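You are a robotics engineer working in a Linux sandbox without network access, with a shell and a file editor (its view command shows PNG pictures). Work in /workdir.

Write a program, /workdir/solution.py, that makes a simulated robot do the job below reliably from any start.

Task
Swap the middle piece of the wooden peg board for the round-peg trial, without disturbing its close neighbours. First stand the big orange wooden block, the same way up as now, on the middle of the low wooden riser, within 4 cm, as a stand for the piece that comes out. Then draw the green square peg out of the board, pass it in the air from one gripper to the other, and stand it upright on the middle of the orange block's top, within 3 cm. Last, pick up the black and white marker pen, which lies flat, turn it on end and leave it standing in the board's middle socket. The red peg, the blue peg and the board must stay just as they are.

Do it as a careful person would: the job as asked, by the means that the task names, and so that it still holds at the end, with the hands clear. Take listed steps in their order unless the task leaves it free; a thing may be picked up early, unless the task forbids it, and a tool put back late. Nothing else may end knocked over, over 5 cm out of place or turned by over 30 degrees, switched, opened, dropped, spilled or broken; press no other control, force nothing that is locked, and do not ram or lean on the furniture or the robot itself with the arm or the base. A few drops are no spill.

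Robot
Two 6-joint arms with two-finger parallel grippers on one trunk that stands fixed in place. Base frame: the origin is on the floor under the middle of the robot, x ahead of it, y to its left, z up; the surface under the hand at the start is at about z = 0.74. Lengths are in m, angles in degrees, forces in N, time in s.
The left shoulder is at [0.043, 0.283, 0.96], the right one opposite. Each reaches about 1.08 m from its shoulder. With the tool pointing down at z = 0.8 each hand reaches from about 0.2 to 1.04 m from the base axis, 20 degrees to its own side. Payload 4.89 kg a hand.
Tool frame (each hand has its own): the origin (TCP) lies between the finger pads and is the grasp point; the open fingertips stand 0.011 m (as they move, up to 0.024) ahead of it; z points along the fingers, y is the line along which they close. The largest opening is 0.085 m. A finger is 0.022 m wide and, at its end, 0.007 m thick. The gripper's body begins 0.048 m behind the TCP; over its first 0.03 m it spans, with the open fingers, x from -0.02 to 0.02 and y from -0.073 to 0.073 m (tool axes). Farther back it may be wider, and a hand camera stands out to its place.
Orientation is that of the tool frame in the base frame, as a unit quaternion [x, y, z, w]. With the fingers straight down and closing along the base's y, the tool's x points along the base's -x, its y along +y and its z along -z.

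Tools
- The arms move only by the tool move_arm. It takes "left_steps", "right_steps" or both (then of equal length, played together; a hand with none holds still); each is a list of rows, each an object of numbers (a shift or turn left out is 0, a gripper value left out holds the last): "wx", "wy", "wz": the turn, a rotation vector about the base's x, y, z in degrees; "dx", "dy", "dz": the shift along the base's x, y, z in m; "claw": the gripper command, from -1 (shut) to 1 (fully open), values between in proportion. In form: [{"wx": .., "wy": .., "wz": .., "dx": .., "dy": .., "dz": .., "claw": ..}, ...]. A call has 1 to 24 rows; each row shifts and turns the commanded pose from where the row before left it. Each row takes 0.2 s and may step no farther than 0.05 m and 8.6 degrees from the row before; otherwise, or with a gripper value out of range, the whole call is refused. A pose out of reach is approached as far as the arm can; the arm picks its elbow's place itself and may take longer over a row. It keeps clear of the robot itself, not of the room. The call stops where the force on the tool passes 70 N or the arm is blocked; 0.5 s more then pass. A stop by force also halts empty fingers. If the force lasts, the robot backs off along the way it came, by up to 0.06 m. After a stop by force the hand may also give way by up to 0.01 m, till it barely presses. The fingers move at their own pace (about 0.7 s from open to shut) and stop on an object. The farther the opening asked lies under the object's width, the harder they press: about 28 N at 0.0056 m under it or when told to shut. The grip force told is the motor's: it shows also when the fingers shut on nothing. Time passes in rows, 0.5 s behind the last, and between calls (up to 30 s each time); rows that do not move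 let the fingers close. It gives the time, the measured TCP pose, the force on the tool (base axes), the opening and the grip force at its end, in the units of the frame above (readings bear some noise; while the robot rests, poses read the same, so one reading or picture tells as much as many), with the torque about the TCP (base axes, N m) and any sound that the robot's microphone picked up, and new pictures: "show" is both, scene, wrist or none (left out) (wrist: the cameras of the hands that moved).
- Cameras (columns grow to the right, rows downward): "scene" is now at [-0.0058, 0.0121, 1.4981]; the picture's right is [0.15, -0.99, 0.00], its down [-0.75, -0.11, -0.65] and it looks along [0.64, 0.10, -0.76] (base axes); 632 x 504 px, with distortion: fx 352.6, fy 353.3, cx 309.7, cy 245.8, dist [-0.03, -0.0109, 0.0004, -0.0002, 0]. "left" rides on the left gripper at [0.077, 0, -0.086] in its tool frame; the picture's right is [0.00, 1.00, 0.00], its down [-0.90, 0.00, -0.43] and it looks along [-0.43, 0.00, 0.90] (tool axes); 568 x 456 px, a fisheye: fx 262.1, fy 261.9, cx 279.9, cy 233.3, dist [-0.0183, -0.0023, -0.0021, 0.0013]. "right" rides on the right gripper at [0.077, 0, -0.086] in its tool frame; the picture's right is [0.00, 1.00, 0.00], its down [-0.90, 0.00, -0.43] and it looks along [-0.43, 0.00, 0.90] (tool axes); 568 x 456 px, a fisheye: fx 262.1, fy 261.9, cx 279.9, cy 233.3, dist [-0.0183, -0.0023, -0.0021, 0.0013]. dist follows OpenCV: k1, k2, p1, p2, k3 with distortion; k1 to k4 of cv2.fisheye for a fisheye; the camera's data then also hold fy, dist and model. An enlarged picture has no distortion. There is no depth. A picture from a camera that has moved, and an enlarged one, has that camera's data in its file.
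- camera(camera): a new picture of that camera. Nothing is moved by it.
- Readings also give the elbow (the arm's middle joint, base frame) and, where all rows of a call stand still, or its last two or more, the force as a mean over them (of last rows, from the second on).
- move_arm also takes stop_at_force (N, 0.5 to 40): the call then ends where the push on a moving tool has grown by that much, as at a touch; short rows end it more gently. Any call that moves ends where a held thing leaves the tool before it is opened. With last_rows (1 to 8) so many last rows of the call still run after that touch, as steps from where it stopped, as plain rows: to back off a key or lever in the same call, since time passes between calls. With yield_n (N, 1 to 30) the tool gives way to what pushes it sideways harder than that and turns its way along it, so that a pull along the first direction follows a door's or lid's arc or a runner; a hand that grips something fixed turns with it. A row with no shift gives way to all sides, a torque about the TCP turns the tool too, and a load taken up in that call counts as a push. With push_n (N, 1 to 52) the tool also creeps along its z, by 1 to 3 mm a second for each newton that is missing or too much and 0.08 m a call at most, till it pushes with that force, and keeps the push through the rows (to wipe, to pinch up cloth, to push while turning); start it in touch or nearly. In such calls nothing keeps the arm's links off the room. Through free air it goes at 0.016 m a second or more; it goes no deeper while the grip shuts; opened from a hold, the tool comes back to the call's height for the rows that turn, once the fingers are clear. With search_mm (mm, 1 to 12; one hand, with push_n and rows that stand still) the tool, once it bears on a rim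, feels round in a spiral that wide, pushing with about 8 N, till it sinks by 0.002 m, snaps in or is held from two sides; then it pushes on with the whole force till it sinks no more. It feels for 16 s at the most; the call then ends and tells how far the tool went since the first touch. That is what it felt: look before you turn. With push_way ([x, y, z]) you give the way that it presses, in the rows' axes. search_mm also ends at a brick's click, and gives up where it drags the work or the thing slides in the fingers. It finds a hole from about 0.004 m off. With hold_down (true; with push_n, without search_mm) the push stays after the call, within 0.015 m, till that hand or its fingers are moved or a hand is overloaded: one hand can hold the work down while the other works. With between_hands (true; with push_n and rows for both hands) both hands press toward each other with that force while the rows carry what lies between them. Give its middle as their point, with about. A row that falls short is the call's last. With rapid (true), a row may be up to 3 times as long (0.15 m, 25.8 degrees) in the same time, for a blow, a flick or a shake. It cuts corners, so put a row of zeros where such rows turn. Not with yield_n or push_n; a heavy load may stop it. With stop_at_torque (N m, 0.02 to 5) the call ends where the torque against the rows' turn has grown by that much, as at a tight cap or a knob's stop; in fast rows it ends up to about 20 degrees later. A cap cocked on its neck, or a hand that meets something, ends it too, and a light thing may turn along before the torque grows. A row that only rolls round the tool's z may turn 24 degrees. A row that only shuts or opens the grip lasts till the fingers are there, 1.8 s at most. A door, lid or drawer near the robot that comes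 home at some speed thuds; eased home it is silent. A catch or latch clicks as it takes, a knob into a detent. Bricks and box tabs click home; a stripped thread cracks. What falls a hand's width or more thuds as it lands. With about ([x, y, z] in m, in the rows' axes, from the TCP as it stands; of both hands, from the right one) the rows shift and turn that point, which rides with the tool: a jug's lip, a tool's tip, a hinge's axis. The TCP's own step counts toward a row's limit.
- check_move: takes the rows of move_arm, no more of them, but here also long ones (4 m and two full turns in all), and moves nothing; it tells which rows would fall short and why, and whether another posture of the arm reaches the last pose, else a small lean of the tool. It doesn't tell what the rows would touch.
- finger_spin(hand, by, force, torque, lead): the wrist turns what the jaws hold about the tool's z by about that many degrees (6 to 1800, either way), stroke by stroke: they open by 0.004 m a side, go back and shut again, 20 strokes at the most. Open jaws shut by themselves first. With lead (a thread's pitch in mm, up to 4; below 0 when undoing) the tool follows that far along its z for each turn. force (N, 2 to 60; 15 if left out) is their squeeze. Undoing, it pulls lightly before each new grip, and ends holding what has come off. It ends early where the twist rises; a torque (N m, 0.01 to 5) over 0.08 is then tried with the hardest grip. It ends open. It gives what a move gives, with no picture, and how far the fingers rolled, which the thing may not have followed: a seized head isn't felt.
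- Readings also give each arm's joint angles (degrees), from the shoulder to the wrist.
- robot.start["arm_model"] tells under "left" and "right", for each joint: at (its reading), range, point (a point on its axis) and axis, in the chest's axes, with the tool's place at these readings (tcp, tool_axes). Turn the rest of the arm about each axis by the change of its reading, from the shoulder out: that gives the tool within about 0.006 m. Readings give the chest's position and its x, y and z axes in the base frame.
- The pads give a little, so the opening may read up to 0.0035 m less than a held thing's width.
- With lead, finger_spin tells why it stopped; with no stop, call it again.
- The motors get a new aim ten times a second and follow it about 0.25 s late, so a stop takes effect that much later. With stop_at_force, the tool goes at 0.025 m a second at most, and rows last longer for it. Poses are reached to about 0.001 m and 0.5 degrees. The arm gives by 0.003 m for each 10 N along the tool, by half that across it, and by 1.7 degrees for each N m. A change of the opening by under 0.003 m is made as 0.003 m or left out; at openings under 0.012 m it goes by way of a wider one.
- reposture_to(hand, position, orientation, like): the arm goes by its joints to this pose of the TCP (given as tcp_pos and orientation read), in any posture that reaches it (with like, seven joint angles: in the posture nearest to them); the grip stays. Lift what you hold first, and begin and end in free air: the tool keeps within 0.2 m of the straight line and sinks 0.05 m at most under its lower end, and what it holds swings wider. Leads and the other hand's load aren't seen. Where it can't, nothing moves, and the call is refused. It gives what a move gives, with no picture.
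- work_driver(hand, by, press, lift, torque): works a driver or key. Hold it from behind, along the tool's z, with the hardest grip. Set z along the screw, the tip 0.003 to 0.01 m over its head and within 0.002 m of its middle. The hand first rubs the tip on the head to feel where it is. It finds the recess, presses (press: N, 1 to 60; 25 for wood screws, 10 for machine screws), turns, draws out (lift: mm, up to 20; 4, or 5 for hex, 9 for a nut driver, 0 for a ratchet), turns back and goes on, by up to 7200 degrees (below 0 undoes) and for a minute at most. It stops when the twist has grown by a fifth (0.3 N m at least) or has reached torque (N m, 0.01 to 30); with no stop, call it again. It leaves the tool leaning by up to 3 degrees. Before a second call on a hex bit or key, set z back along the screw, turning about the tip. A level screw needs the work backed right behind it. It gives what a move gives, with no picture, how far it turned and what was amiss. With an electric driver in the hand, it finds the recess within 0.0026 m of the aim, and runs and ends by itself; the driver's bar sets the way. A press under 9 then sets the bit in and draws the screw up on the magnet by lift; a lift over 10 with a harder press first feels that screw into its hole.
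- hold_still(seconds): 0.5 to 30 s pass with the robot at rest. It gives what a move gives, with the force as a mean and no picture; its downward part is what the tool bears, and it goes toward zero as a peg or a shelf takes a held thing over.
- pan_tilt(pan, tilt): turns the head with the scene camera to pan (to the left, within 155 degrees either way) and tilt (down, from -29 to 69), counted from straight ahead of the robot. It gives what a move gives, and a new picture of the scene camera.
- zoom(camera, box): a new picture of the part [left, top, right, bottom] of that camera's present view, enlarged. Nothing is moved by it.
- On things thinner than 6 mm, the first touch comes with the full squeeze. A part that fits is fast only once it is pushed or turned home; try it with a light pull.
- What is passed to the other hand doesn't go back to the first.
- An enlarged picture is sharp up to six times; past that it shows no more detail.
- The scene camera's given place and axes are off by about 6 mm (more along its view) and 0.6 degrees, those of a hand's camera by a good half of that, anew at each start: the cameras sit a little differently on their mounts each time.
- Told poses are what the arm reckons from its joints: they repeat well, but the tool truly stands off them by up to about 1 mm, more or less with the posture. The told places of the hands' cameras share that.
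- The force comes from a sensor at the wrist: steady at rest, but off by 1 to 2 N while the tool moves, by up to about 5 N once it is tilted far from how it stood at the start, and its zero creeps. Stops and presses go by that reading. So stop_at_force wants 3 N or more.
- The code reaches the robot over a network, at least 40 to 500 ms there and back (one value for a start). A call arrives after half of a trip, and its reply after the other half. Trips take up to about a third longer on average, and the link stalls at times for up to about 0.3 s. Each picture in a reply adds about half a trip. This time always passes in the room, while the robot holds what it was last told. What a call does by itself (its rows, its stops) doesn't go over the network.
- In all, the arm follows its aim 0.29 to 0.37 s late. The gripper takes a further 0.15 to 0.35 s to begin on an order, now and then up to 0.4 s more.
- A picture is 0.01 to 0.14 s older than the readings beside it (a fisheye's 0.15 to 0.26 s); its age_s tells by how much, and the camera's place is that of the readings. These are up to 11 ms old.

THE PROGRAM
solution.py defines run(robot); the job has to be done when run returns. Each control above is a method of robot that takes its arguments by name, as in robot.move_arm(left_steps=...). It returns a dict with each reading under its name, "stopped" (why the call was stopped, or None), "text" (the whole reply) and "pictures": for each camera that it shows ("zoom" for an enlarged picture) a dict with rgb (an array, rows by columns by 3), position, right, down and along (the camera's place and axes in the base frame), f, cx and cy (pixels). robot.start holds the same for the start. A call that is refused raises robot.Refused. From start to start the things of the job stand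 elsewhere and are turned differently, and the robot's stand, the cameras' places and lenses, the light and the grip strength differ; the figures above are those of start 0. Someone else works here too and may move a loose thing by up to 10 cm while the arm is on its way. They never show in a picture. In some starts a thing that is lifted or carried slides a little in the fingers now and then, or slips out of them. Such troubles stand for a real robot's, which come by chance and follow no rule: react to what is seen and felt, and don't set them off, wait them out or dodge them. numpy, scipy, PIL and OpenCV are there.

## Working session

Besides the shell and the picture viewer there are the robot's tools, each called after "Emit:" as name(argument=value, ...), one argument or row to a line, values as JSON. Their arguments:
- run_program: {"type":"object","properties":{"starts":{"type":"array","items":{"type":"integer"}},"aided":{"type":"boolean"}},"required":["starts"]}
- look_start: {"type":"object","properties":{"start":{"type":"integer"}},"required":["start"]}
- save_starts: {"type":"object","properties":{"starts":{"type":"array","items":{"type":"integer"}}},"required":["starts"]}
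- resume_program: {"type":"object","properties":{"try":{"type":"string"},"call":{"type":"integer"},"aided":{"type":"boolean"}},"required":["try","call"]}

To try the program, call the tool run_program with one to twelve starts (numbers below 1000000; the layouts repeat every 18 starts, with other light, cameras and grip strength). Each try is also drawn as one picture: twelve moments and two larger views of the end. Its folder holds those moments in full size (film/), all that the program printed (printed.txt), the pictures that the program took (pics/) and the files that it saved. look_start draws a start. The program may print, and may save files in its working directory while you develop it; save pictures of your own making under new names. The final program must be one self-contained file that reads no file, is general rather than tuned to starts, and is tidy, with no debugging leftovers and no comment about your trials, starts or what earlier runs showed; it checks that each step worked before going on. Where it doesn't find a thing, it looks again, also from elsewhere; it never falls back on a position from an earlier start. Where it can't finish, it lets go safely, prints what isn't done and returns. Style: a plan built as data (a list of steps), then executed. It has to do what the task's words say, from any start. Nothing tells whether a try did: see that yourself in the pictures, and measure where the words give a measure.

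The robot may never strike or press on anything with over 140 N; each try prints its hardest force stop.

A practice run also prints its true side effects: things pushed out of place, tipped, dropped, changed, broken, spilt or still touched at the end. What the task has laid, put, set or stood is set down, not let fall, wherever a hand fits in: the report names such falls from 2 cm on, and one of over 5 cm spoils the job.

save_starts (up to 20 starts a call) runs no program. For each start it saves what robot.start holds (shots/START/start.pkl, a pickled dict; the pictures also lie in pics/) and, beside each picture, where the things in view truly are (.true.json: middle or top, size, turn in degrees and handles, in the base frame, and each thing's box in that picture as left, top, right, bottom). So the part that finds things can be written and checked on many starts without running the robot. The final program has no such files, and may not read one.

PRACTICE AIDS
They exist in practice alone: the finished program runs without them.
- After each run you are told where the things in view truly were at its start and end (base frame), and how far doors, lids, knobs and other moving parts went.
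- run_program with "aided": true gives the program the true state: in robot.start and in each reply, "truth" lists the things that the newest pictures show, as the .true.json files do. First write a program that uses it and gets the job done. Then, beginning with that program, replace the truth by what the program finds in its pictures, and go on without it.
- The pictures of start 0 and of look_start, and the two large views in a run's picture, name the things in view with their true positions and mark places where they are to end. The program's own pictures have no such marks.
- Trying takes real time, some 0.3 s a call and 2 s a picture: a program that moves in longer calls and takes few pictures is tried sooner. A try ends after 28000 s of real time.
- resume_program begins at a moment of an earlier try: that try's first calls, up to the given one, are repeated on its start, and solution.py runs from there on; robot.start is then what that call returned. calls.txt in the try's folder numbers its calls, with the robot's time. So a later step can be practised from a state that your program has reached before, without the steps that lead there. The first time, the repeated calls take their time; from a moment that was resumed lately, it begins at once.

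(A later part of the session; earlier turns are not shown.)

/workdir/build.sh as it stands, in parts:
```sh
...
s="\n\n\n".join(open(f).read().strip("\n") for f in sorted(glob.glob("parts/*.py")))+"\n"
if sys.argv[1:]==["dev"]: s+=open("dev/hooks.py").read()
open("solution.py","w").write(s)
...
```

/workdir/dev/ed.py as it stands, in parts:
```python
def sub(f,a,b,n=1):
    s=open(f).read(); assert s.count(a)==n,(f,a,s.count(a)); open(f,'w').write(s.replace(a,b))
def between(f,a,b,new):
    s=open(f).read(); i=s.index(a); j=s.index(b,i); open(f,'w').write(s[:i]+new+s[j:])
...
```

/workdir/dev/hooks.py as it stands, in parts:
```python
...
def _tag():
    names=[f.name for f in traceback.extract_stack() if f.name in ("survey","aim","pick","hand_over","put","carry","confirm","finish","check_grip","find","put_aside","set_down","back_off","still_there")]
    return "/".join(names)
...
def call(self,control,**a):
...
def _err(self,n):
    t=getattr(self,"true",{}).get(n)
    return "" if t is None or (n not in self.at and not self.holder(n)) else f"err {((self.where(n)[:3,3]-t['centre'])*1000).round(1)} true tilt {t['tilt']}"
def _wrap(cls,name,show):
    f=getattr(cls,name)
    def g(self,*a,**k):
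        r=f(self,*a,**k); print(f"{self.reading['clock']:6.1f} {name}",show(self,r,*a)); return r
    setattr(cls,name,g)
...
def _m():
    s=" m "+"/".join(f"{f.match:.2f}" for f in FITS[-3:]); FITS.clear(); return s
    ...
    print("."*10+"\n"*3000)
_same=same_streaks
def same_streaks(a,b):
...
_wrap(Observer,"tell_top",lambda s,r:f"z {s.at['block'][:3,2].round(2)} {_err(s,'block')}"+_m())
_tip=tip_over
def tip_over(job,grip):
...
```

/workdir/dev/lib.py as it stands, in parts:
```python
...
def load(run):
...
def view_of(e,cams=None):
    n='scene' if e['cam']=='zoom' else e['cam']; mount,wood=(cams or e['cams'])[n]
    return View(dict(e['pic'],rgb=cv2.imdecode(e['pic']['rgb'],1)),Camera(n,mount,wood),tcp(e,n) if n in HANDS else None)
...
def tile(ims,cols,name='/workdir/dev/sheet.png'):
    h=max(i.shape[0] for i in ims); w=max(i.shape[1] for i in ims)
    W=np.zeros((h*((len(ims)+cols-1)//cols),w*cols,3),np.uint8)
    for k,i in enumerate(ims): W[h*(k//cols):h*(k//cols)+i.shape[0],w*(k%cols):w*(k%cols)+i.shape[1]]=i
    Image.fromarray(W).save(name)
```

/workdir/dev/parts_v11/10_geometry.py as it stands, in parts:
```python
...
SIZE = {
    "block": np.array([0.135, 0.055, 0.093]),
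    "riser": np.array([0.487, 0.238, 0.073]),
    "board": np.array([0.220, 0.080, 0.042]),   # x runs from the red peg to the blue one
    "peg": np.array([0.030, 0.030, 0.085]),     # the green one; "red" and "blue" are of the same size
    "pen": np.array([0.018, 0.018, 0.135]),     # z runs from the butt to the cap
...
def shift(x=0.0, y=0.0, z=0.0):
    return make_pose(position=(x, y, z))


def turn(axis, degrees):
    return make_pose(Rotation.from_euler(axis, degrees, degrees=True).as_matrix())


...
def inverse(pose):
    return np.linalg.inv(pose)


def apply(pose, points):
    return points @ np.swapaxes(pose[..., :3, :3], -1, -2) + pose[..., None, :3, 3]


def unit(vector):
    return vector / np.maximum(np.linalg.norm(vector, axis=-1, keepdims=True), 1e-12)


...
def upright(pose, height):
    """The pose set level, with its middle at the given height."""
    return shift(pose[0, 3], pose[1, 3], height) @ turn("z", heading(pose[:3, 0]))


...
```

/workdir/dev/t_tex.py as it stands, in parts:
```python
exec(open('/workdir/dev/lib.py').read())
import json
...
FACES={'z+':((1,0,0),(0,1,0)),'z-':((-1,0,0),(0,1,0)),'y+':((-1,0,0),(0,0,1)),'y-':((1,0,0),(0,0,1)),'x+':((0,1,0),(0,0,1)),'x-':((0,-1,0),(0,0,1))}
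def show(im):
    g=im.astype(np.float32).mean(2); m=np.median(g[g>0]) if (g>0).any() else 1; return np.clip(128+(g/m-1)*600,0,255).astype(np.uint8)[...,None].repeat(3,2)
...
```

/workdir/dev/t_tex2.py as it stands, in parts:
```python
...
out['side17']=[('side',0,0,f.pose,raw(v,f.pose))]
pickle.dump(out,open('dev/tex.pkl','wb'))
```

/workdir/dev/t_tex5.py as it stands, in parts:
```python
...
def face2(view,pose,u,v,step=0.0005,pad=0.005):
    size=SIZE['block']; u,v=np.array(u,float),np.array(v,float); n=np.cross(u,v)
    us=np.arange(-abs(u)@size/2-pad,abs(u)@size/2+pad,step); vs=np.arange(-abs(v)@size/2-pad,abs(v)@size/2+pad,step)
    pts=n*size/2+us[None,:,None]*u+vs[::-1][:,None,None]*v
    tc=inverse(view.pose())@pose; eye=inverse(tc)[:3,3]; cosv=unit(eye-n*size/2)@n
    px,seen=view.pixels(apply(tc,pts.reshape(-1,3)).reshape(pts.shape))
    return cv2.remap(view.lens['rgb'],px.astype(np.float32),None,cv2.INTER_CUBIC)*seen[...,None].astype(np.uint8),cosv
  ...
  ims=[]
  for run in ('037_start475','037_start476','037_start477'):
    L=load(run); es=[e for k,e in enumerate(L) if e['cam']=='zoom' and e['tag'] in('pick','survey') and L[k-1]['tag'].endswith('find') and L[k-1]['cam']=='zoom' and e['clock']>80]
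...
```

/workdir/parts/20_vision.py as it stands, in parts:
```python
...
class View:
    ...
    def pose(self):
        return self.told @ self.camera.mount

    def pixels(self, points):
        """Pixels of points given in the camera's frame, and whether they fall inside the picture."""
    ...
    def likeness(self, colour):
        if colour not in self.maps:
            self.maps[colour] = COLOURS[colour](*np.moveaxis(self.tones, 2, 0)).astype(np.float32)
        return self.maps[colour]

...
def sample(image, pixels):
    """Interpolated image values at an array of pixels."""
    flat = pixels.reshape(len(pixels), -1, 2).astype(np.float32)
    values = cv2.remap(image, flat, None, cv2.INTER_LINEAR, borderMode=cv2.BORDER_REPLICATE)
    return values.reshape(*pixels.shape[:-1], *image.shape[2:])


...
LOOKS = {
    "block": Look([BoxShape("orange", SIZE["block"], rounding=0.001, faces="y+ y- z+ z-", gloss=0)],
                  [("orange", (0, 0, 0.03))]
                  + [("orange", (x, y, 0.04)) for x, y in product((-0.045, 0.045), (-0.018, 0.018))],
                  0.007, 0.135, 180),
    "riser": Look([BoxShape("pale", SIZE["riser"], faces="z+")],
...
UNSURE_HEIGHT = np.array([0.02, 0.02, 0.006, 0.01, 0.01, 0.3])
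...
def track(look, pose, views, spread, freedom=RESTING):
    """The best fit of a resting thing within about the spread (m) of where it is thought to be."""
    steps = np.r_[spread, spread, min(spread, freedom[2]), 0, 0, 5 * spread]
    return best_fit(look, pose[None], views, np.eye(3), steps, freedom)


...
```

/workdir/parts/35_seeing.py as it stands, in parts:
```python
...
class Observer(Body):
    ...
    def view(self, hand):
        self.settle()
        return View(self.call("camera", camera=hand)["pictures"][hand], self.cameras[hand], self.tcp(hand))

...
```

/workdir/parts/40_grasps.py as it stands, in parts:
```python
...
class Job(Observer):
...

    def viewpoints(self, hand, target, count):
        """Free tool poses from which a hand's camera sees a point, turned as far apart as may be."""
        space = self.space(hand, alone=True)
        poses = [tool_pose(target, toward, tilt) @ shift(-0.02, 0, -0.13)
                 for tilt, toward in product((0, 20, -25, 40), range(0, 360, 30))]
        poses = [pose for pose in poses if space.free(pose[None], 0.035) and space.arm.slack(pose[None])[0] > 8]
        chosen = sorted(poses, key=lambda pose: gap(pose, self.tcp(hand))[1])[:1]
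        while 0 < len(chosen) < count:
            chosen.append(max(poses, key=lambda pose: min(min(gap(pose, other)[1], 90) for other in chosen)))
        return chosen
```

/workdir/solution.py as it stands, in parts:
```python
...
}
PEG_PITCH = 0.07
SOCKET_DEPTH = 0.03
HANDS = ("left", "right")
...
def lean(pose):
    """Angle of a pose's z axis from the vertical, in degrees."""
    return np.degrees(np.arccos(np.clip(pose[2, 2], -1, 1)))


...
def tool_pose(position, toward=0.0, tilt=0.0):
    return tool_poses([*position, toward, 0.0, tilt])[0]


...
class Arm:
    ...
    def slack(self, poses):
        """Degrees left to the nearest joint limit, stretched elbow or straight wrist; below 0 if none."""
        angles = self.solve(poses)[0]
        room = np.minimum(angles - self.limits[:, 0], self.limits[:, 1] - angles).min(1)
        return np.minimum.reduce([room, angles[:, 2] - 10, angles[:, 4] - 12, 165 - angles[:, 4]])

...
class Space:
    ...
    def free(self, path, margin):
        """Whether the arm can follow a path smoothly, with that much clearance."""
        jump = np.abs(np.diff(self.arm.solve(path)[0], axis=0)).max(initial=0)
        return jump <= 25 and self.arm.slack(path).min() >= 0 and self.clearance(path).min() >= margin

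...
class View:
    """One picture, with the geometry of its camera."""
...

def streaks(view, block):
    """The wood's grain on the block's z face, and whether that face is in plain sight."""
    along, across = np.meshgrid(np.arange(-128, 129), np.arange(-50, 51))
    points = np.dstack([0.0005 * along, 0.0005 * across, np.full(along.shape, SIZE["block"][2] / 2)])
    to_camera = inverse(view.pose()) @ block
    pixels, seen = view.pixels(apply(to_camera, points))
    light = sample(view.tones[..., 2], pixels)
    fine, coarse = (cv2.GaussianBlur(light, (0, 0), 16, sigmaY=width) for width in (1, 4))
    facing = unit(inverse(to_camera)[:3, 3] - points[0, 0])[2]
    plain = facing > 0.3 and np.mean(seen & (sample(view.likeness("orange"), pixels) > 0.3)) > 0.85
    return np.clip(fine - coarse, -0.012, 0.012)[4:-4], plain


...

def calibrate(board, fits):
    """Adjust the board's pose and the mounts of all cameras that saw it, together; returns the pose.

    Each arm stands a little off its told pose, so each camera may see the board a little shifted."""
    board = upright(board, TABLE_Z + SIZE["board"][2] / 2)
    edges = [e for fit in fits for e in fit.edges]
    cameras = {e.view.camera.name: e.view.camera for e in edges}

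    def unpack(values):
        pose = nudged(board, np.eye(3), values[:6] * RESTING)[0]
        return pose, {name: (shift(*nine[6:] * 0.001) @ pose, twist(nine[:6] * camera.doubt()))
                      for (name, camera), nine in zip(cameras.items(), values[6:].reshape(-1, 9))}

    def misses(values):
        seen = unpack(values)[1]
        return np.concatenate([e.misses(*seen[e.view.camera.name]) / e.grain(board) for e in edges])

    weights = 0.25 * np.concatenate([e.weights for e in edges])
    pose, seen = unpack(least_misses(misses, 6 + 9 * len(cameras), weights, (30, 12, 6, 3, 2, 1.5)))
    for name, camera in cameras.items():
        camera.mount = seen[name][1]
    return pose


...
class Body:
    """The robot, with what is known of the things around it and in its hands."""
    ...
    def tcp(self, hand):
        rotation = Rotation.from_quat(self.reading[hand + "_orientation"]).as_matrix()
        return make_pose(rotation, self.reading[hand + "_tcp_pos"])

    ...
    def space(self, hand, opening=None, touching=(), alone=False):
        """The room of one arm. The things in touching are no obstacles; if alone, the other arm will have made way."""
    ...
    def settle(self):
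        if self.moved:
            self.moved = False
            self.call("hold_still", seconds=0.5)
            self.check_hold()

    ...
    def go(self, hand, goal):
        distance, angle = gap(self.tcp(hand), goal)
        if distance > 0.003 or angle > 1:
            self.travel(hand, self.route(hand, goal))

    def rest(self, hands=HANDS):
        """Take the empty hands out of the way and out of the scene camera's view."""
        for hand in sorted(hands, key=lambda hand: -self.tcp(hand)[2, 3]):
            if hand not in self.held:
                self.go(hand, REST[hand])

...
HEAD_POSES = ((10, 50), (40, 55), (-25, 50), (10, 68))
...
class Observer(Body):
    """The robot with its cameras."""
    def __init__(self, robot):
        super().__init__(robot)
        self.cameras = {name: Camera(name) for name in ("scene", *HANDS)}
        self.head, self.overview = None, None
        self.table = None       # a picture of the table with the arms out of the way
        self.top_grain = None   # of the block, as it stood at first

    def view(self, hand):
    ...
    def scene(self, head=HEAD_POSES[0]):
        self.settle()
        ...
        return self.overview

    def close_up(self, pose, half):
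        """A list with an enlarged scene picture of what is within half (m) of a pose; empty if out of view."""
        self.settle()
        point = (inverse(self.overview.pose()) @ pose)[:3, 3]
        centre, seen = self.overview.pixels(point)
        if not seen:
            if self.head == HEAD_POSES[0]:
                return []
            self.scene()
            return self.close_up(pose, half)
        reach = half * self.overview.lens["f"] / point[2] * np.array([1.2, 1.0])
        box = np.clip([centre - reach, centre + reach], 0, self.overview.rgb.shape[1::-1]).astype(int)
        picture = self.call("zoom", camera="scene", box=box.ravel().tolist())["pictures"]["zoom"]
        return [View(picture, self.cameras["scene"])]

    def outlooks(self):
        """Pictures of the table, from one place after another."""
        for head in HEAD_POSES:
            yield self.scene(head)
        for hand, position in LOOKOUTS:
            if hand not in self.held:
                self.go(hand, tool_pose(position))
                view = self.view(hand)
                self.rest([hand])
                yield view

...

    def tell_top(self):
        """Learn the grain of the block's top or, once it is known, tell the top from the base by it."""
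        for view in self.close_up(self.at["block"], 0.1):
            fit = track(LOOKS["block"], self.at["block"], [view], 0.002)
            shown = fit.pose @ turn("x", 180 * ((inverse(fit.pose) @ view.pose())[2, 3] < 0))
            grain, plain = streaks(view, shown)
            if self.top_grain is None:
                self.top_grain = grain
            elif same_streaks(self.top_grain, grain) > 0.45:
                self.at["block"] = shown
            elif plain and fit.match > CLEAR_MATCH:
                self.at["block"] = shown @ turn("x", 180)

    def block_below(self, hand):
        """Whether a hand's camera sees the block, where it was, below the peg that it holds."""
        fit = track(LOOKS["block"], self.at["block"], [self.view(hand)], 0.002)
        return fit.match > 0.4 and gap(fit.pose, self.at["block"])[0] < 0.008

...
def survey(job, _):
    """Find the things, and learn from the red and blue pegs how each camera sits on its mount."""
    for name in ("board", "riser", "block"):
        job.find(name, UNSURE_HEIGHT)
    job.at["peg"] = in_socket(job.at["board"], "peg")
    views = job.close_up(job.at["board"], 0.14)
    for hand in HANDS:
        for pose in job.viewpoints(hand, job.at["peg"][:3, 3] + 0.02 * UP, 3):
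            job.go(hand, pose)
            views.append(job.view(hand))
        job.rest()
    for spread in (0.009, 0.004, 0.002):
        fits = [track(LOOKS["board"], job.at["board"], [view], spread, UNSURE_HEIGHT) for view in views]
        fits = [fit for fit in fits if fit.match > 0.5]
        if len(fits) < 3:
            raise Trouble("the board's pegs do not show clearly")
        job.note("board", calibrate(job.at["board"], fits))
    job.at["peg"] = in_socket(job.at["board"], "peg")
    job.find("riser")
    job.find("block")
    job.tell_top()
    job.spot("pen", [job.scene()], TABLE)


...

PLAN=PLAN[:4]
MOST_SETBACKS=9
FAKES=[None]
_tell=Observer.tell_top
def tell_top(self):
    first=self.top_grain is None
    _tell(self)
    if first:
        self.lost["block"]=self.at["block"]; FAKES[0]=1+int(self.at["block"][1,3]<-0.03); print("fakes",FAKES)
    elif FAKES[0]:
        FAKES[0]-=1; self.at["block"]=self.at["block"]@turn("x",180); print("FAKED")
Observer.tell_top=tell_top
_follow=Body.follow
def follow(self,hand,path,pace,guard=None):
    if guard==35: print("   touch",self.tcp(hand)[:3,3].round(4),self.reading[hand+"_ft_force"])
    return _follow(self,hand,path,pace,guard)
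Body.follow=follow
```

View /workdir/dev/sheet.png

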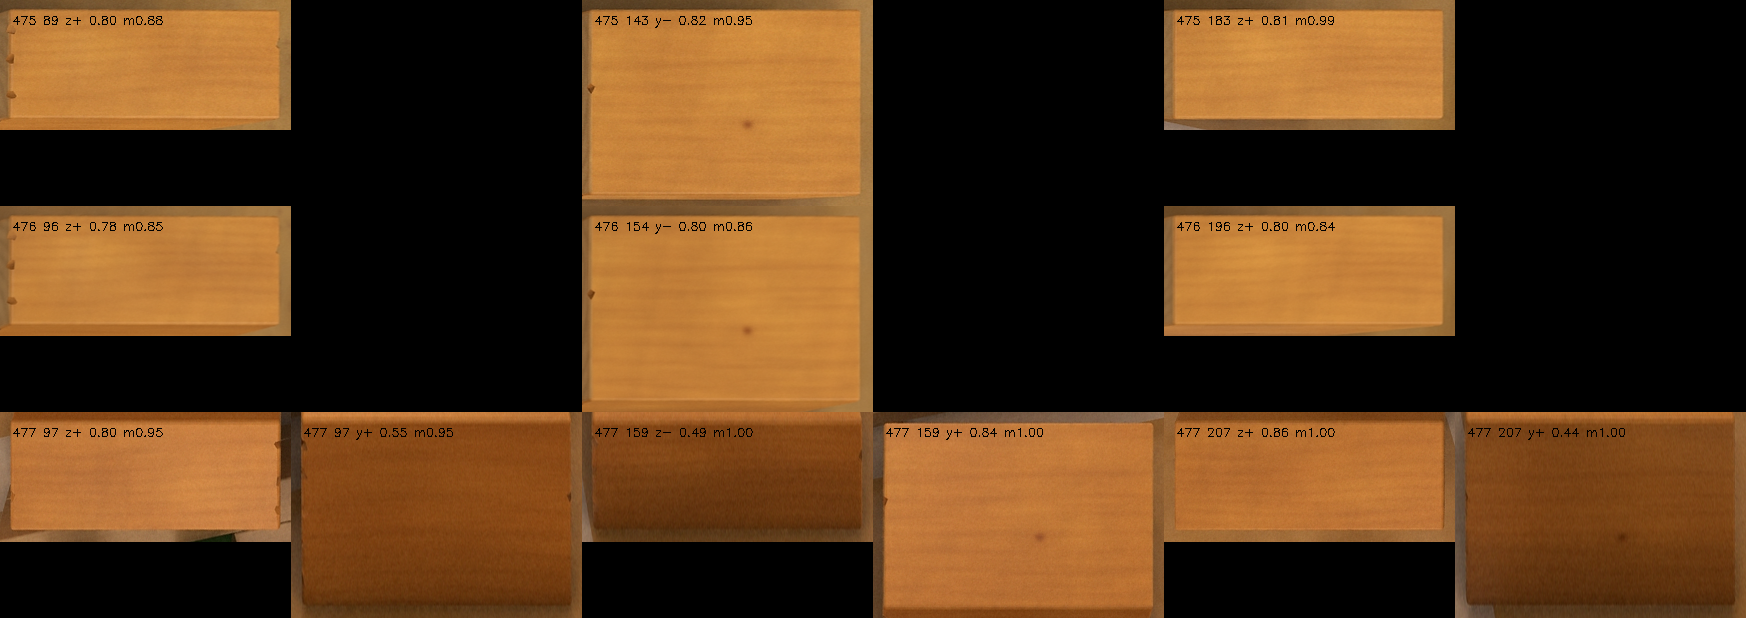

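```bash
cd /workdir && cat > dev/t_tex6.py <<'EOF'
import sys; sys.argv=sys.argv[:1]
exec(open('/workdir/dev/t_tex.py').read().split("if __name__")[0])
import os
from multiprocessing import Pool
def raw(view,pose):
    xs,ys=np.arange(-0.072,0.0721,0.0005),np.arange(-0.03,0.0301,0.0005)
    pts=np.stack(np.broadcast_arrays(xs[None],ys[:,None],SIZE['block'][2]/2),-1)
    tc=inverse(view.pose())@pose
    px,seen=view.pixels(apply(tc,pts))
    return sample(view.rgb,px),sample(view.likeness('orange'),px),unit(inverse(tc)[:3,3]-[0,0,.0465])
def work(run):
    if not os.path.exists(f'runs/{run}/log.pkl'): return run,[]
    L=load(run); items=[]
    for e in L:
        if e['cam']=='zoom' and 'block' in e['at'] and not e['held'] and 'peg' in e['at'] and e['at']['peg'][2,3]<.9 and e['tag'] in('pick/find','put/confirm','survey/find') and 'block' in e['R']:
            v=view_of(e); P=e['at']['block']; t=e['R']['block']
            if 20<t['tilt']<160: continue
            P=shift(*t['centre'])@turn('z',t['yaw'])
            c,seen=v.pixels(apply(inverse(v.pose()),P[None,:3,3]))
            if not seen[0] or np.abs(c[0]/v.rgb.shape[1::-1]-.5).max()>.12: continue
            f=track(LOOKS['block'],P,[v],0.003,UNSURE_HEIGHT); f=track(LOOKS['block'],upright(f.pose,t['centre'][2]),[v],0.002)
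            if f.match>.45: items.append(dict(tag=e['tag'],clock=e['clock'],tilt=t['tilt'],match=f.match,pose=f.pose,raw=raw(v,f.pose)))
    return run,items
if __name__=='__main__':
    runs=sorted(r for r in os.listdir('runs') if r[:3] in('018','024','017','037','021','022','023'))
    with Pool(os.cpu_count()) as p: out=dict(p.map(work,runs))
    out={k:v for k,v in out.items() if v}
    print(len(out),sum(map(len,out.values())))
    pickle.dump(out,open('dev/tex.pkl','wb'))
EOF
nproc; time OMP_NUM_THREADS=1 python3 dev/t_tex6.py
cat > dev/t_tex7.py <<'EOF'
exec(open('/workdir/dev/lib.py').read())
D=pickle.load(open('dev/tex.pkl','rb')); ims=[]
for run,items in D.items():
    for it in items[:1]+items[1:][-1:]:
        rgb=it['raw'][0]; im=np.hstack([rgb[:,:22],np.zeros((121,2,3)),rgb[:,-22:],np.zeros((121,8,3))+255]).astype(np.uint8)
        im=cv2.resize(im,None,fx=1.3,fy=1.3); cv2.putText(im,f"{run[-3:]} {it['tilt']:.0f}",(0,10),0,.35,(255,255,255)); ims.append(im)
tile(ims,22)
EOF
python3 dev/t_tex7.py
```

```text
2
34 81
real	0m10.699s
user	0m17.104s
sys	0m1.564s
```

View /workdir/dev/sheet.png

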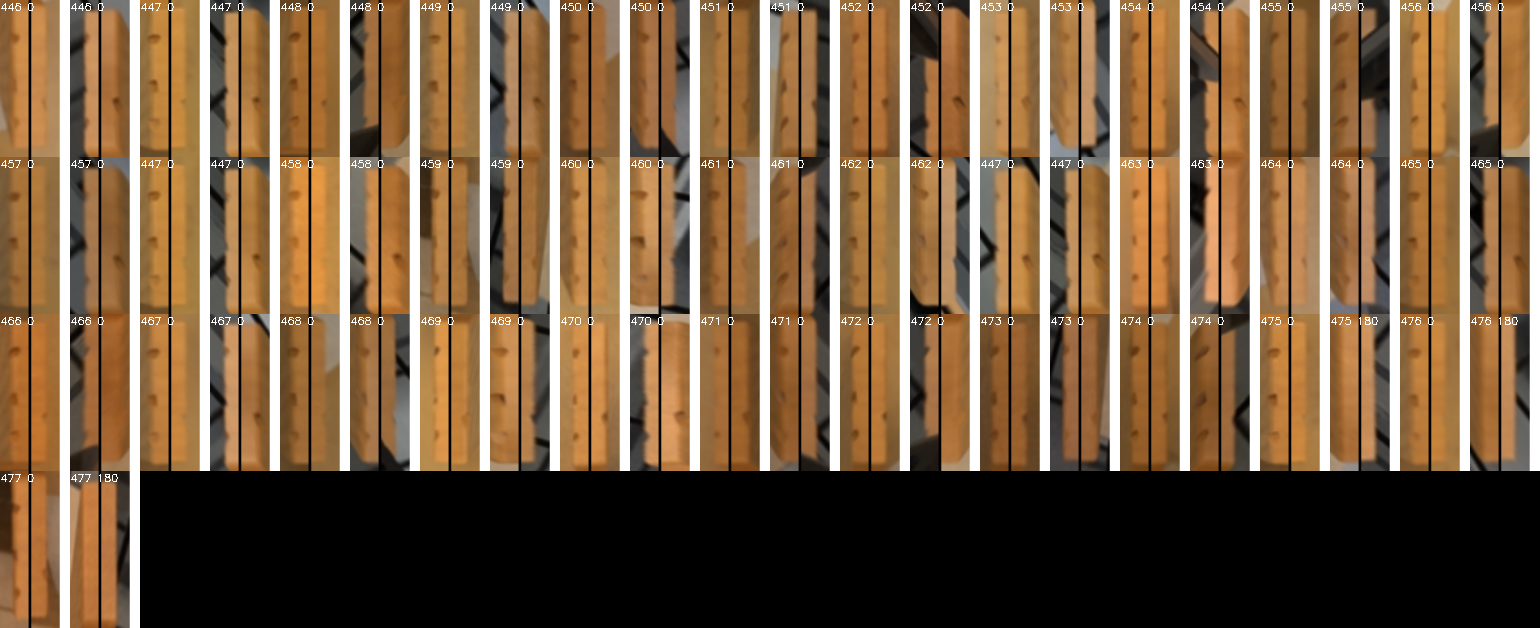

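```bash
cd /workdir && cat > dev/t_tex8.py <<'EOF'
exec(open('/workdir/dev/t_tex5.py').read().split("if __name__")[0])
def hp(im):
    g=np.log(im.astype(np.float32).mean(2)+8); g=cv2.GaussianBlur(g,(0,0),5,sigmaY=1)-cv2.GaussianBlur(g,(0,0),16,sigmaY=6)
    return np.clip(128+g*3500,0,255).astype(np.uint8)[...,None].repeat(3,2)
ims=[]
for run in ('018_start452','018_start453','018_start454','018_start455','018_start456','024_start470','024_start471','037_start477','037_start475'):
    try: L=load(run)
    except Exception as x: print(run,x); continue
    best={}
    for e in L:
        if 'block' in e['at'] and not e['held'] and 'block' in e['R'] and e['R']['block']['tilt']<3 and e['at']['block'][2,2]>.9 and e['cam']!='scene' and 'peg' in e['at'] and e['at']['peg'][2,3]<.9:
            t=e['R']['block']; P=shift(*t['centre'])@turn('z',t['yaw']); v=view_of(e)
            c,seen=v.pixels(apply(inverse(v.pose()),P[None,:3,3]))
            if not seen[0] or np.abs(c[0]/v.rgb.shape[1::-1]-.5).max()>.3: continue
            eye=inverse(inverse(v.pose())@P)[:3,3]
            for k,(a,b) in FACES.items():
                n=np.cross(a,b); d=eye-n*SIZE['block']/2; q=unit(d)@n*v.lens['f']/np.linalg.norm(d)
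                if k[0]!='z' and unit(d)@n>.35 and q>best.get(k,(0,))[0]: best[k]=(q,v,P,e['cam'])
    for k,(q,v,P,cam) in sorted(best.items()):
        f=track(LOOKS['block'],P,[v],0.003); im,c=face2(v,f.pose,*FACES[k],pad=0.001)
        im=(hp(im) if k[0]=='y' else show(im)).copy(); cv2.putText(im,f'{run[-3:]} {k} {cam} {c:.2f}',(2,12),0,.4,(255,0,0)); ims.append((k,im))
tile([i for _,i in sorted(ims,key=lambda a:a[0])],6)
EOF
ls runs | grep -E '^0(17|18|24)' | tr '\n' ' '; python3 dev/t_tex8.py
```

```text
017_start446 017_start447 017_start448 017_start449 017_start450 017_start451 017_start452 017_start453 017_start454 017_start455 017_start456 017_start457 018_start447 018_start458 018_start459 018_start460 018_start461 018_start462 024_start463 024_start464 024_start465 024_start466 024_start467 024_start468 024_start469 024_start470 024_start471 024_start472 024_start473 024_start474 Traceback (most recent call last):
  File "/workdir/dev/t_tex8.py", line 1, in <module>
    exec(open('/workdir/dev/t_tex5.py').read().split("if __name__")[0])
    ~~~~^^^^^^^^^^^^^^^^^^^^^^^^^^^^^^^^^^^^^^^^^^^^^^^^^^^^^^^^^^^^^^^
  File "<string>", line 1
    exec(open('/workdir/dev/t_tex.py').read().split("
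                                                    ^
SyntaxError: unterminated string literal (detected at line 1)
```

View /workdir/dev/sheet.png

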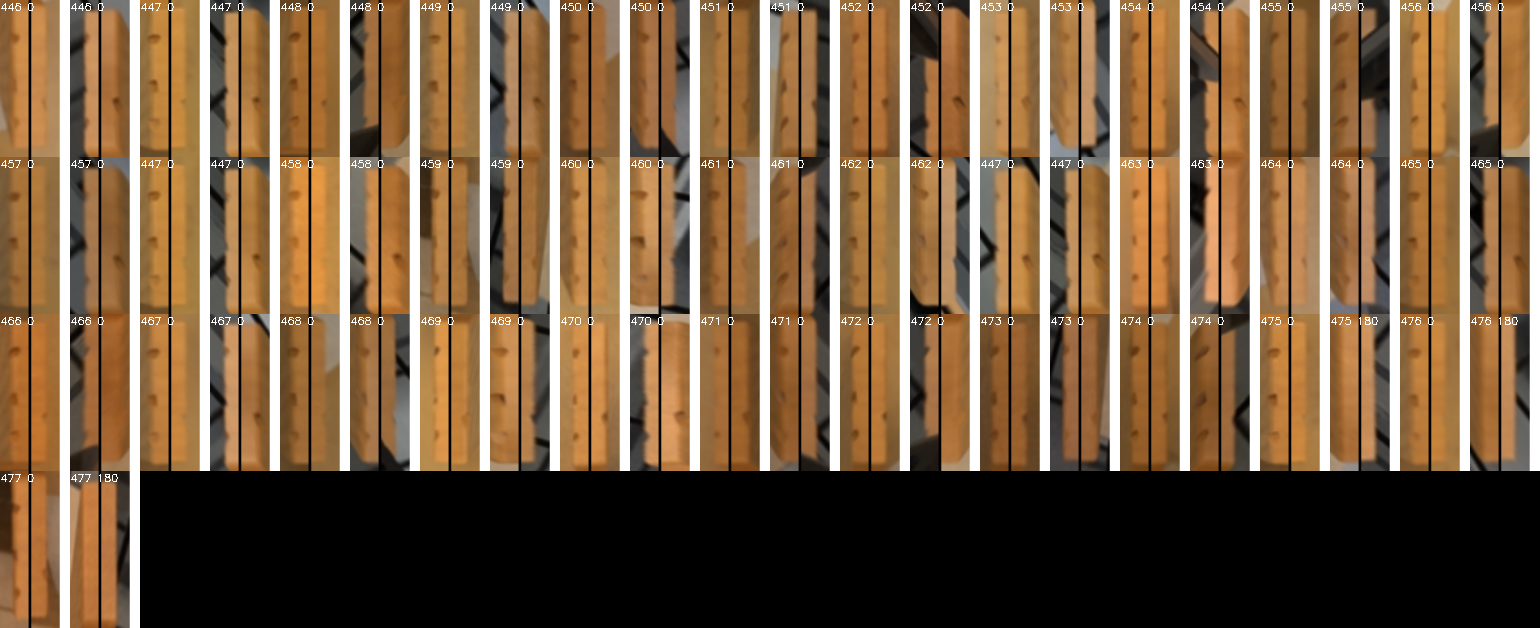

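```bash
cd /workdir && sed -i "1s/.*/exec(open('\/workdir\/dev\/t_tex5.py').read().rsplit('if __name__',1)[0])/; s/018_start45\([2-6]\)/017_start45\1/g" dev/t_tex8.py && python3 dev/t_tex8.py && echo ok
```

```text
ok
```

View /workdir/dev/sheet.png

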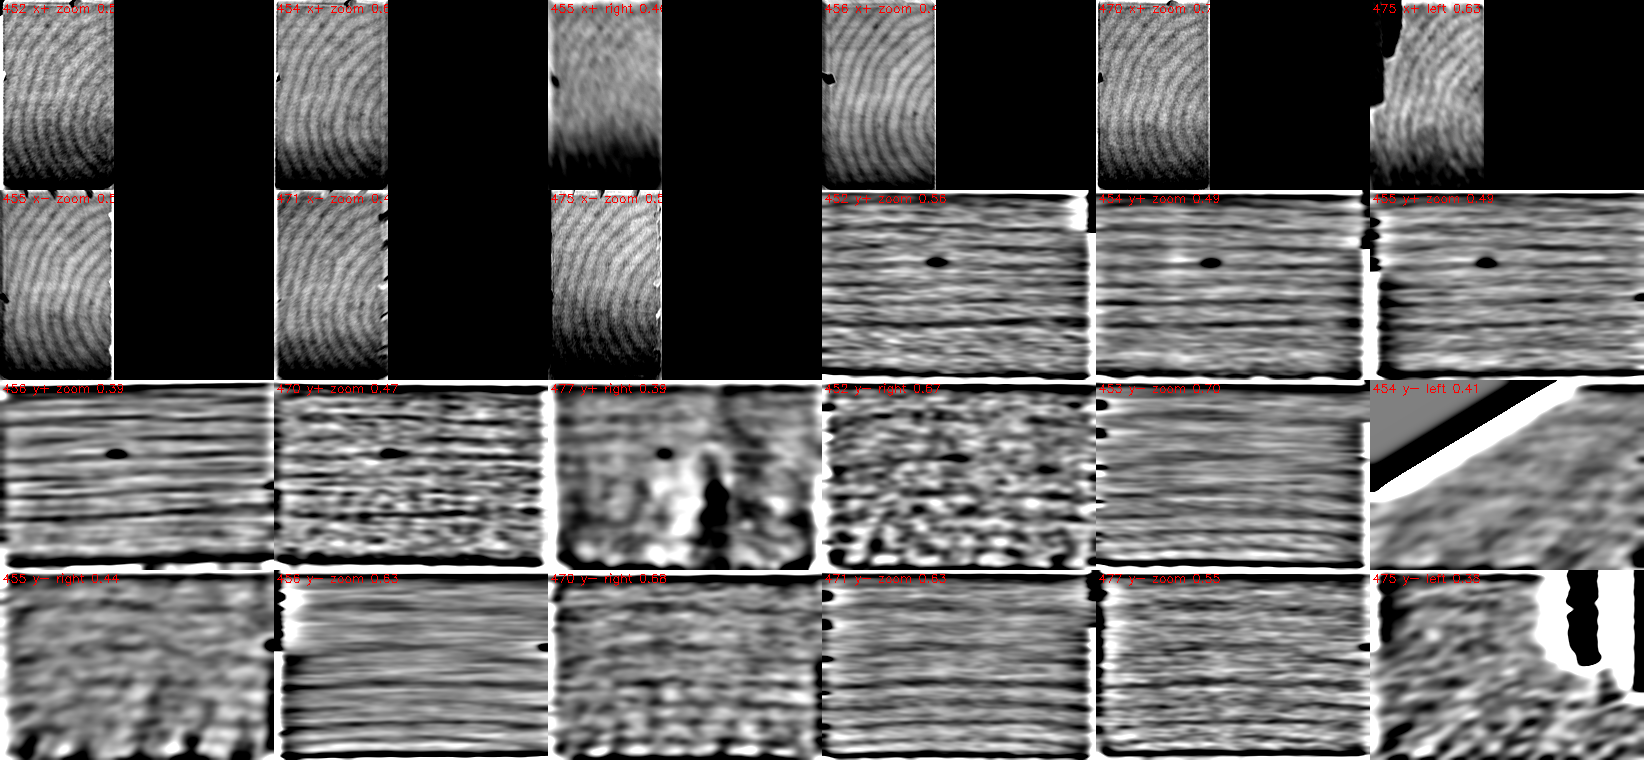

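```bash
cd /workdir && cat > dev/t_ring.py <<'EOF'
exec(open('/workdir/dev/lib.py').read())
import os
from multiprocessing import Pool
U,Vv=np.meshgrid(np.arange(-0.023,0.0231,0.0005),np.arange(-0.042,0.0421,0.0005))
def raw(view,pose):
    tc=inverse(view.pose())@pose; eye=inverse(tc)[:3,3]; side=np.sign(eye[0])
    pts=np.dstack([np.full(U.shape,side*.0675),side*U,Vv]); px,seen=view.pixels(apply(tc,pts))
    d=eye-[side*.0675,0,0]
    return sample(view.tones[...,2],px),seen,unit(d)[0]*side,view.lens['f']/np.linalg.norm(d)
def work(run):
    if not os.path.exists(f'runs/{run}/log.pkl'): return run,[]
    L=load(run); items=[]
    for e in L:
        if e['cam']!='scene' and 'block' in e['at'] and not e['held'] and 'peg' in e['at'] and e['at']['peg'][2,3]<.9 and 'block' in e['R'] and e['tag'] in('pick/find','put/confirm','survey/find','pick','survey'):
            v=view_of(e); P=e['at']['block']; t=e['R']['block']
            if 20<t['tilt']<160:
                if abs(P[2,2])>.2 or np.linalg.norm(P[:3,3]-t['centre'])>0.004: continue
            else: P=shift(*t['centre'])@turn('z',t['yaw'])
            c,seen=v.pixels(apply(inverse(v.pose()),P[None,:3,3]))
            if not seen[0] or np.abs(c[0]/v.rgb.shape[1::-1]-.5).max()>(.12 if e['cam']=='zoom' else .35): continue
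            f=track(LOOKS['block'],P,[v],0.002)
            r=raw(v,f.pose)
            if f.match>.45 and r[2]>.1: items.append(dict(tag=e['tag'],cam=e['cam'],clock=e['clock'],tilt=t['tilt'],match=f.match,pose=f.pose,raw=r))
    return run,items
if __name__=='__main__':
    runs=sorted(r for r in os.listdir('runs') if r[:3] in('018','024','017','037'))
    with Pool(2) as p: out=dict(p.map(work,runs))
    out={k:v for k,v in out.items() if v}
    print(len(out),sum(map(len,out.values())))
    pickle.dump(out,open('dev/ring.pkl','wb'))
EOF
OMP_NUM_THREADS=1 python3 dev/t_ring.py
cat > dev/t_ring2.py <<'EOF'
exec(open('/workdir/dev/lib.py').read())
U,Vv=np.meshgrid(np.arange(-0.023,0.0231,0.0005),np.arange(-0.042,0.0421,0.0005))
D=pickle.load(open('dev/ring.pkl','rb'))
def bp(l):
    return np.clip(cv2.GaussianBlur(l,(0,0),1)-cv2.GaussianBlur(l,(0,0),4),-.03,.03)
def share(w,c):
    ring=(np.hypot(U-c[0],Vv-c[1])/0.0007).astype(int).ravel(); n=np.bincount(ring).clip(1); s=np.bincount(ring,w.ravel())
    return (s*s/n).sum()/(w*w).sum()
good=[bp(it['raw'][0]) for v in D.values() for it in v if it['tilt']<3 and it['cam']=='zoom' and it['raw'][2]>.5]
print(len(good))
best=max(((np.mean([share(w,(a,b)) for w in good[:10]]),a,b) for a in np.arange(0.02,0.09,0.002) for b in np.arange(-0.04,0,0.002))); print(best)
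c=np.array(best[1:])
rows=[]
for run,v in D.items():
    for it in v:
        w=bp(it['raw'][0])*it['raw'][1]; rows.append((it['cam']=='zoom',it['raw'][2],run[-3:],it['tilt'],it['raw'][3],share(w,c),share(w,-c)))
for z in (True,False):
  for lo,hi in ((.1,.2),(.2,.3),(.3,.4),(.4,.5),(.5,1)):
    r=np.array([x[5:] for x in rows if x[0]==z and lo<=x[1]<hi and x[3]<3])
    if len(r): print(z,lo,len(r),'right',np.percentile(r[:,0],[0,10,50,100]),'wrong',np.percentile(r[:,1],[0,50,100]),'min ratio %.1f'%(r[:,0]/r[:,1]).min())
for x in rows:
    if x[3]>3: print(x[0],np.array(x[1]),x[2],x[3],np.array(x[4:]))
EOF
python3 dev/t_ring2.py
```

```text
32 132
24
(np.float64(0.45223526883797155), np.float64(0.04799999999999997), np.float64(-0.013999999999999978))
True 0.1 6 right [0.03 0.03 0.17 0.35] wrong [0.01 0.04 0.08] min ratio 1.9
True 0.2 3 right [0.36 0.37 0.4  0.42] wrong [0.04 0.05 0.08] min ratio 5.3
True 0.3 8 right [0.37 0.4  0.45 0.49] wrong [0.05 0.06 0.07] min ratio 6.9
True 0.4 21 right [0.31 0.4  0.46 0.51] wrong [0.04 0.05 0.06] min ratio 6.5
True 0.5 24 right [0.38 0.41 0.47 0.52] wrong [0.04 0.05 0.07] min ratio 6.5
False 0.1 12 right [0.03 0.03 0.07 0.13] wrong [0.01 0.06 0.19] min ratio 0.4
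False 0.2 3 right [0.05 0.06 0.11 0.12] wrong [0.02 0.13 0.16] min ratio 0.8
False 0.3 3 right [0.03 0.04 0.06 0.09] wrong [0.04 0.04 0.06] min ratio 0.9
False 0.4 17 right [0.04 0.04 0.07 0.22] wrong [0.03 0.06 0.16] min ratio 0.4
False 0.5 31 right [0.04 0.05 0.12 0.37] wrong [0.04 0.09 0.19] min ratio 0.3
True 0.4967336108097295 475 90 [2599.26    0.05    0.4 ]
True 0.6042073596874289 475 180 [2035.2     0.05    0.25]
True 0.4997194384073684 476 90 [2542.62    0.06    0.45]
True 0.444034796056084 476 180 [2031.95    0.05    0.33]
```

```bash
cd /workdir && cp -r parts dev/parts_v12 && cat > /tmp/e1.py <<'EOF'
exec(open('dev/ed.py').read())
between(V,'def streaks(view, block):','def calibrate(','''def ring_share(view, block):
    """How much of the pattern on the block's nearer end is growth rings, if its z axis points to its top."""
    to_camera = inverse(view.pose()) @ block
    end = np.sign(inverse(to_camera)[0, 3])
    right, up = np.meshgrid(0.0005 * np.arange(-46, 47), 0.0005 * np.arange(-84, 85))
    pixels, seen = view.pixels(apply(to_camera, np.dstack([0 * up + end * SIZE["block"][0] / 2, end * right, up])))
    light = sample(view.tones[..., 2], pixels)
    pattern = seen * np.clip(cv2.GaussianBlur(light, (0, 0), 1) - cv2.GaussianBlur(light, (0, 0), 4), -0.03, 0.03)
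    rings = (np.hypot(right - PITH[0], up - PITH[1]) / 0.0007).astype(int).ravel()
    return (np.bincount(rings, pattern.ravel()) ** 2 / np.bincount(rings).clip(1)).sum() / ((pattern ** 2).sum() + 1e-9)


''')
sub(P,'''PEG_PITCH = 0.07
''','''PITH = (0.048, -0.014)      # the centre of the growth rings: right of and above the middle of either end of the block
PEG_PITCH = 0.07
''')
sub(S,'''        self.top_grain = None   # of the block, as it stood at first
''','')
between(S,'    def close_up(self, pose, half):','    def outlooks(','''    def enlarged(self, view, pose, half):
        """A list with an enlarged picture of what is within half (m) of a pose; empty if that is out of the view."""
        point = (inverse(view.pose()) @ pose)[:3, 3]
        centre, seen = view.pixels(point)
        if not seen:
            return []
        reach = half * view.lens["f"] / point[2] * np.array([1.2, 1.0])
        box = np.clip([centre - reach, centre + reach], 0, view.rgb.shape[1::-1]).astype(int)
        picture = self.call("zoom", camera=view.camera.name, box=box.ravel().tolist())["pictures"]["zoom"]
        return [View(picture, view.camera)]

    def close_up(self, pose, half):
        """The same from the scene camera, which looks ahead again if it has to."""
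        self.settle()
        views = self.enlarged(self.overview, pose, half)
        return views if views or self.head == HEAD_POSES[0] else self.enlarged(self.scene(), pose, half)

''')
between(S,'    def tell_top(self):','    def block_below(','''    def tell_top(self, views):
        """Tell the block's top from its base by the growth rings, in the first picture that shows them."""
        for view in views:
            pose = track(LOOKS["block"], self.at["block"], [view], 0.003).pose
            twins = [pose, pose @ turn("x", 180)]
            shares = [ring_share(view, twin) for twin in twins]
            if max(shares) > max(0.15, 3 * min(shares)):
                self.at["block"] = twins[np.argmax(shares)]
                return

''')
between(G,'    def viewpoints(','@@@' if False else '        space = self.space(hand, alone=True)\n        poses = [tool_pose(target','''    def viewpoints(self, hand, target, count, side=None):
        """Free tool poses from which a hand's camera sees a point, turned as far apart as may be.

        If a side is given, they look at the point from that direction."""
''')
sub(G,'''        poses = [pose for pose in poses if space.free(pose[None], 0.035) and space.arm.slack(pose[None])[0] > 8]
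''','''        poses = [pose for pose in poses if space.free(pose[None], 0.035) and space.arm.slack(pose[None])[0] > 8
                 and (side is None or side @ pose[:3, :3] @ (0.25, 0, -0.97) > 0.45)]
''')
s=open(G).read().rstrip('\n')+'''

    def end_views(self):
        """Enlarged pictures of the block's ends, from the head and then from the hands."""
        block = self.at["block"]
        yield from self.close_up(block, 0.1)
        hands = sorted(HANDS, key=lambda hand: np.linalg.norm(self.arms[hand].base - block[:3, 3]))
        for hand, side in product(hands, (block[:3, 0], -block[:3, 0])):
            for pose in self.viewpoints(hand, block[:3, 3] + side * SIZE["block"][0] / 2, 1, side):
                self.go(hand, pose)
                views = self.enlarged(self.view(hand), block, 0.09)
                self.rest()
                yield from views
'''
open(G,'w').write(s)
sub(T,'''    job.find("block")
    job.tell_top()
''','''    job.find("block")
''')
sub(T,'        job.tell_top()\n','        job.tell_top(job.end_views())\n')
h=open('dev/hooks.py').read()
i=h.index('_same=same_streaks'); j=h.index('_tip=tip_over')
h=h[:i]+'''_ring=ring_share
def ring_share(v,b):
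    r=_ring(v,b); print(f"       rings {v.camera.name} {r:.2f} cos {abs(unit(inverse(inverse(v.pose())@b)[:3,3])[0]):.2f}"); return r
_wrap(Observer,"tell_top",lambda s,r,*a:f"z {s.at['block'][:3,2].round(2)} {_err(s,'block')}"+_m())
'''+h[j:]
h=h.replace('"still_there")]','"still_there","end_views")]')
open('dev/hooks.py','w').write(h)
open('dev/x_topple.txt','w').write('''
PLAN=PLAN[:4]
MOST_SETBACKS=9
FAKES=[None]
_tell=Observer.tell_top
_find=Observer.find
def find(self,name,*a):
    _find(self,name,*a)
    if name=="block" and FAKES[0] is None:
        self.lost["block"]=self.at["block"]; FAKES[0]=1+int(self.at["block"][1,3]<-0.03); print("fakes",FAKES)
Observer.find=find
def tell_top(self,views):
    if FAKES[0]:
        FAKES[0]-=1
        if lean(self.at["block"])<45: self.at["block"]=self.at["block"]@turn("x",180)
        print("FAKED")
    else:
        if self.random.random()<.5: self.at["block"]=self.at["block"]@turn("x",180)
        _tell(self,views)
Observer.tell_top=tell_top
_follow=Body.follow
def follow(self,hand,path,pace,guard=None):
    if guard==35: print("   touch",self.tcp(hand)[:3,3].round(4),self.reading[hand+"_ft_force"])
    return _follow(self,hand,path,pace,guard)
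Body.follow=follow
''')
EOF
python3 /tmp/e1.py && ./build.sh dev && cat dev/x_topple.txt >> solution.py && python3 -c "import ast;ast.parse(open('solution.py').read())" && tail -30 parts/40_grasps.py
```

```text
            if (taker_space.free(straight(take @ APPROACH, take), 0.015)
                    and giver_space.free(straight(give, give @ APPROACH), 0.02)):
                return give
        raise Trouble("there is no place for the hands to meet")

    def viewpoints(self, hand, target, count, side=None):
        """Free tool poses from which a hand's camera sees a point, turned as far apart as may be.

        If a side is given, they look at the point from that direction."""
        space = self.space(hand, alone=True)
        poses = [tool_pose(target, toward, tilt) @ shift(-0.02, 0, -0.13)
                 for tilt, toward in product((0, 20, -25, 40), range(0, 360, 30))]
        poses = [pose for pose in poses if space.free(pose[None], 0.035) and space.arm.slack(pose[None])[0] > 8
                 and (side is None or side @ pose[:3, :3] @ (0.25, 0, -0.97) > 0.45)]
        chosen = sorted(poses, key=lambda pose: gap(pose, self.tcp(hand))[1])[:1]
        while 0 < len(chosen) < count:
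            chosen.append(max(poses, key=lambda pose: min(min(gap(pose, other)[1], 90) for other in chosen)))
        return chosen

    def end_views(self):
        """Enlarged pictures of the block's ends, from the head and then from the hands."""
        block = self.at["block"]
        yield from self.close_up(block, 0.1)
        hands = sorted(HANDS, key=lambda hand: np.linalg.norm(self.arms[hand].base - block[:3, 3]))
        for hand, side in product(hands, (block[:3, 0], -block[:3, 0])):
            for pose in self.viewpoints(hand, block[:3, 3] + side * SIZE["block"][0] / 2, 1, side):
                self.go(hand, pose)
                views = self.enlarged(self.view(hand), block, 0.09)
                self.rest()
                yield from views
```

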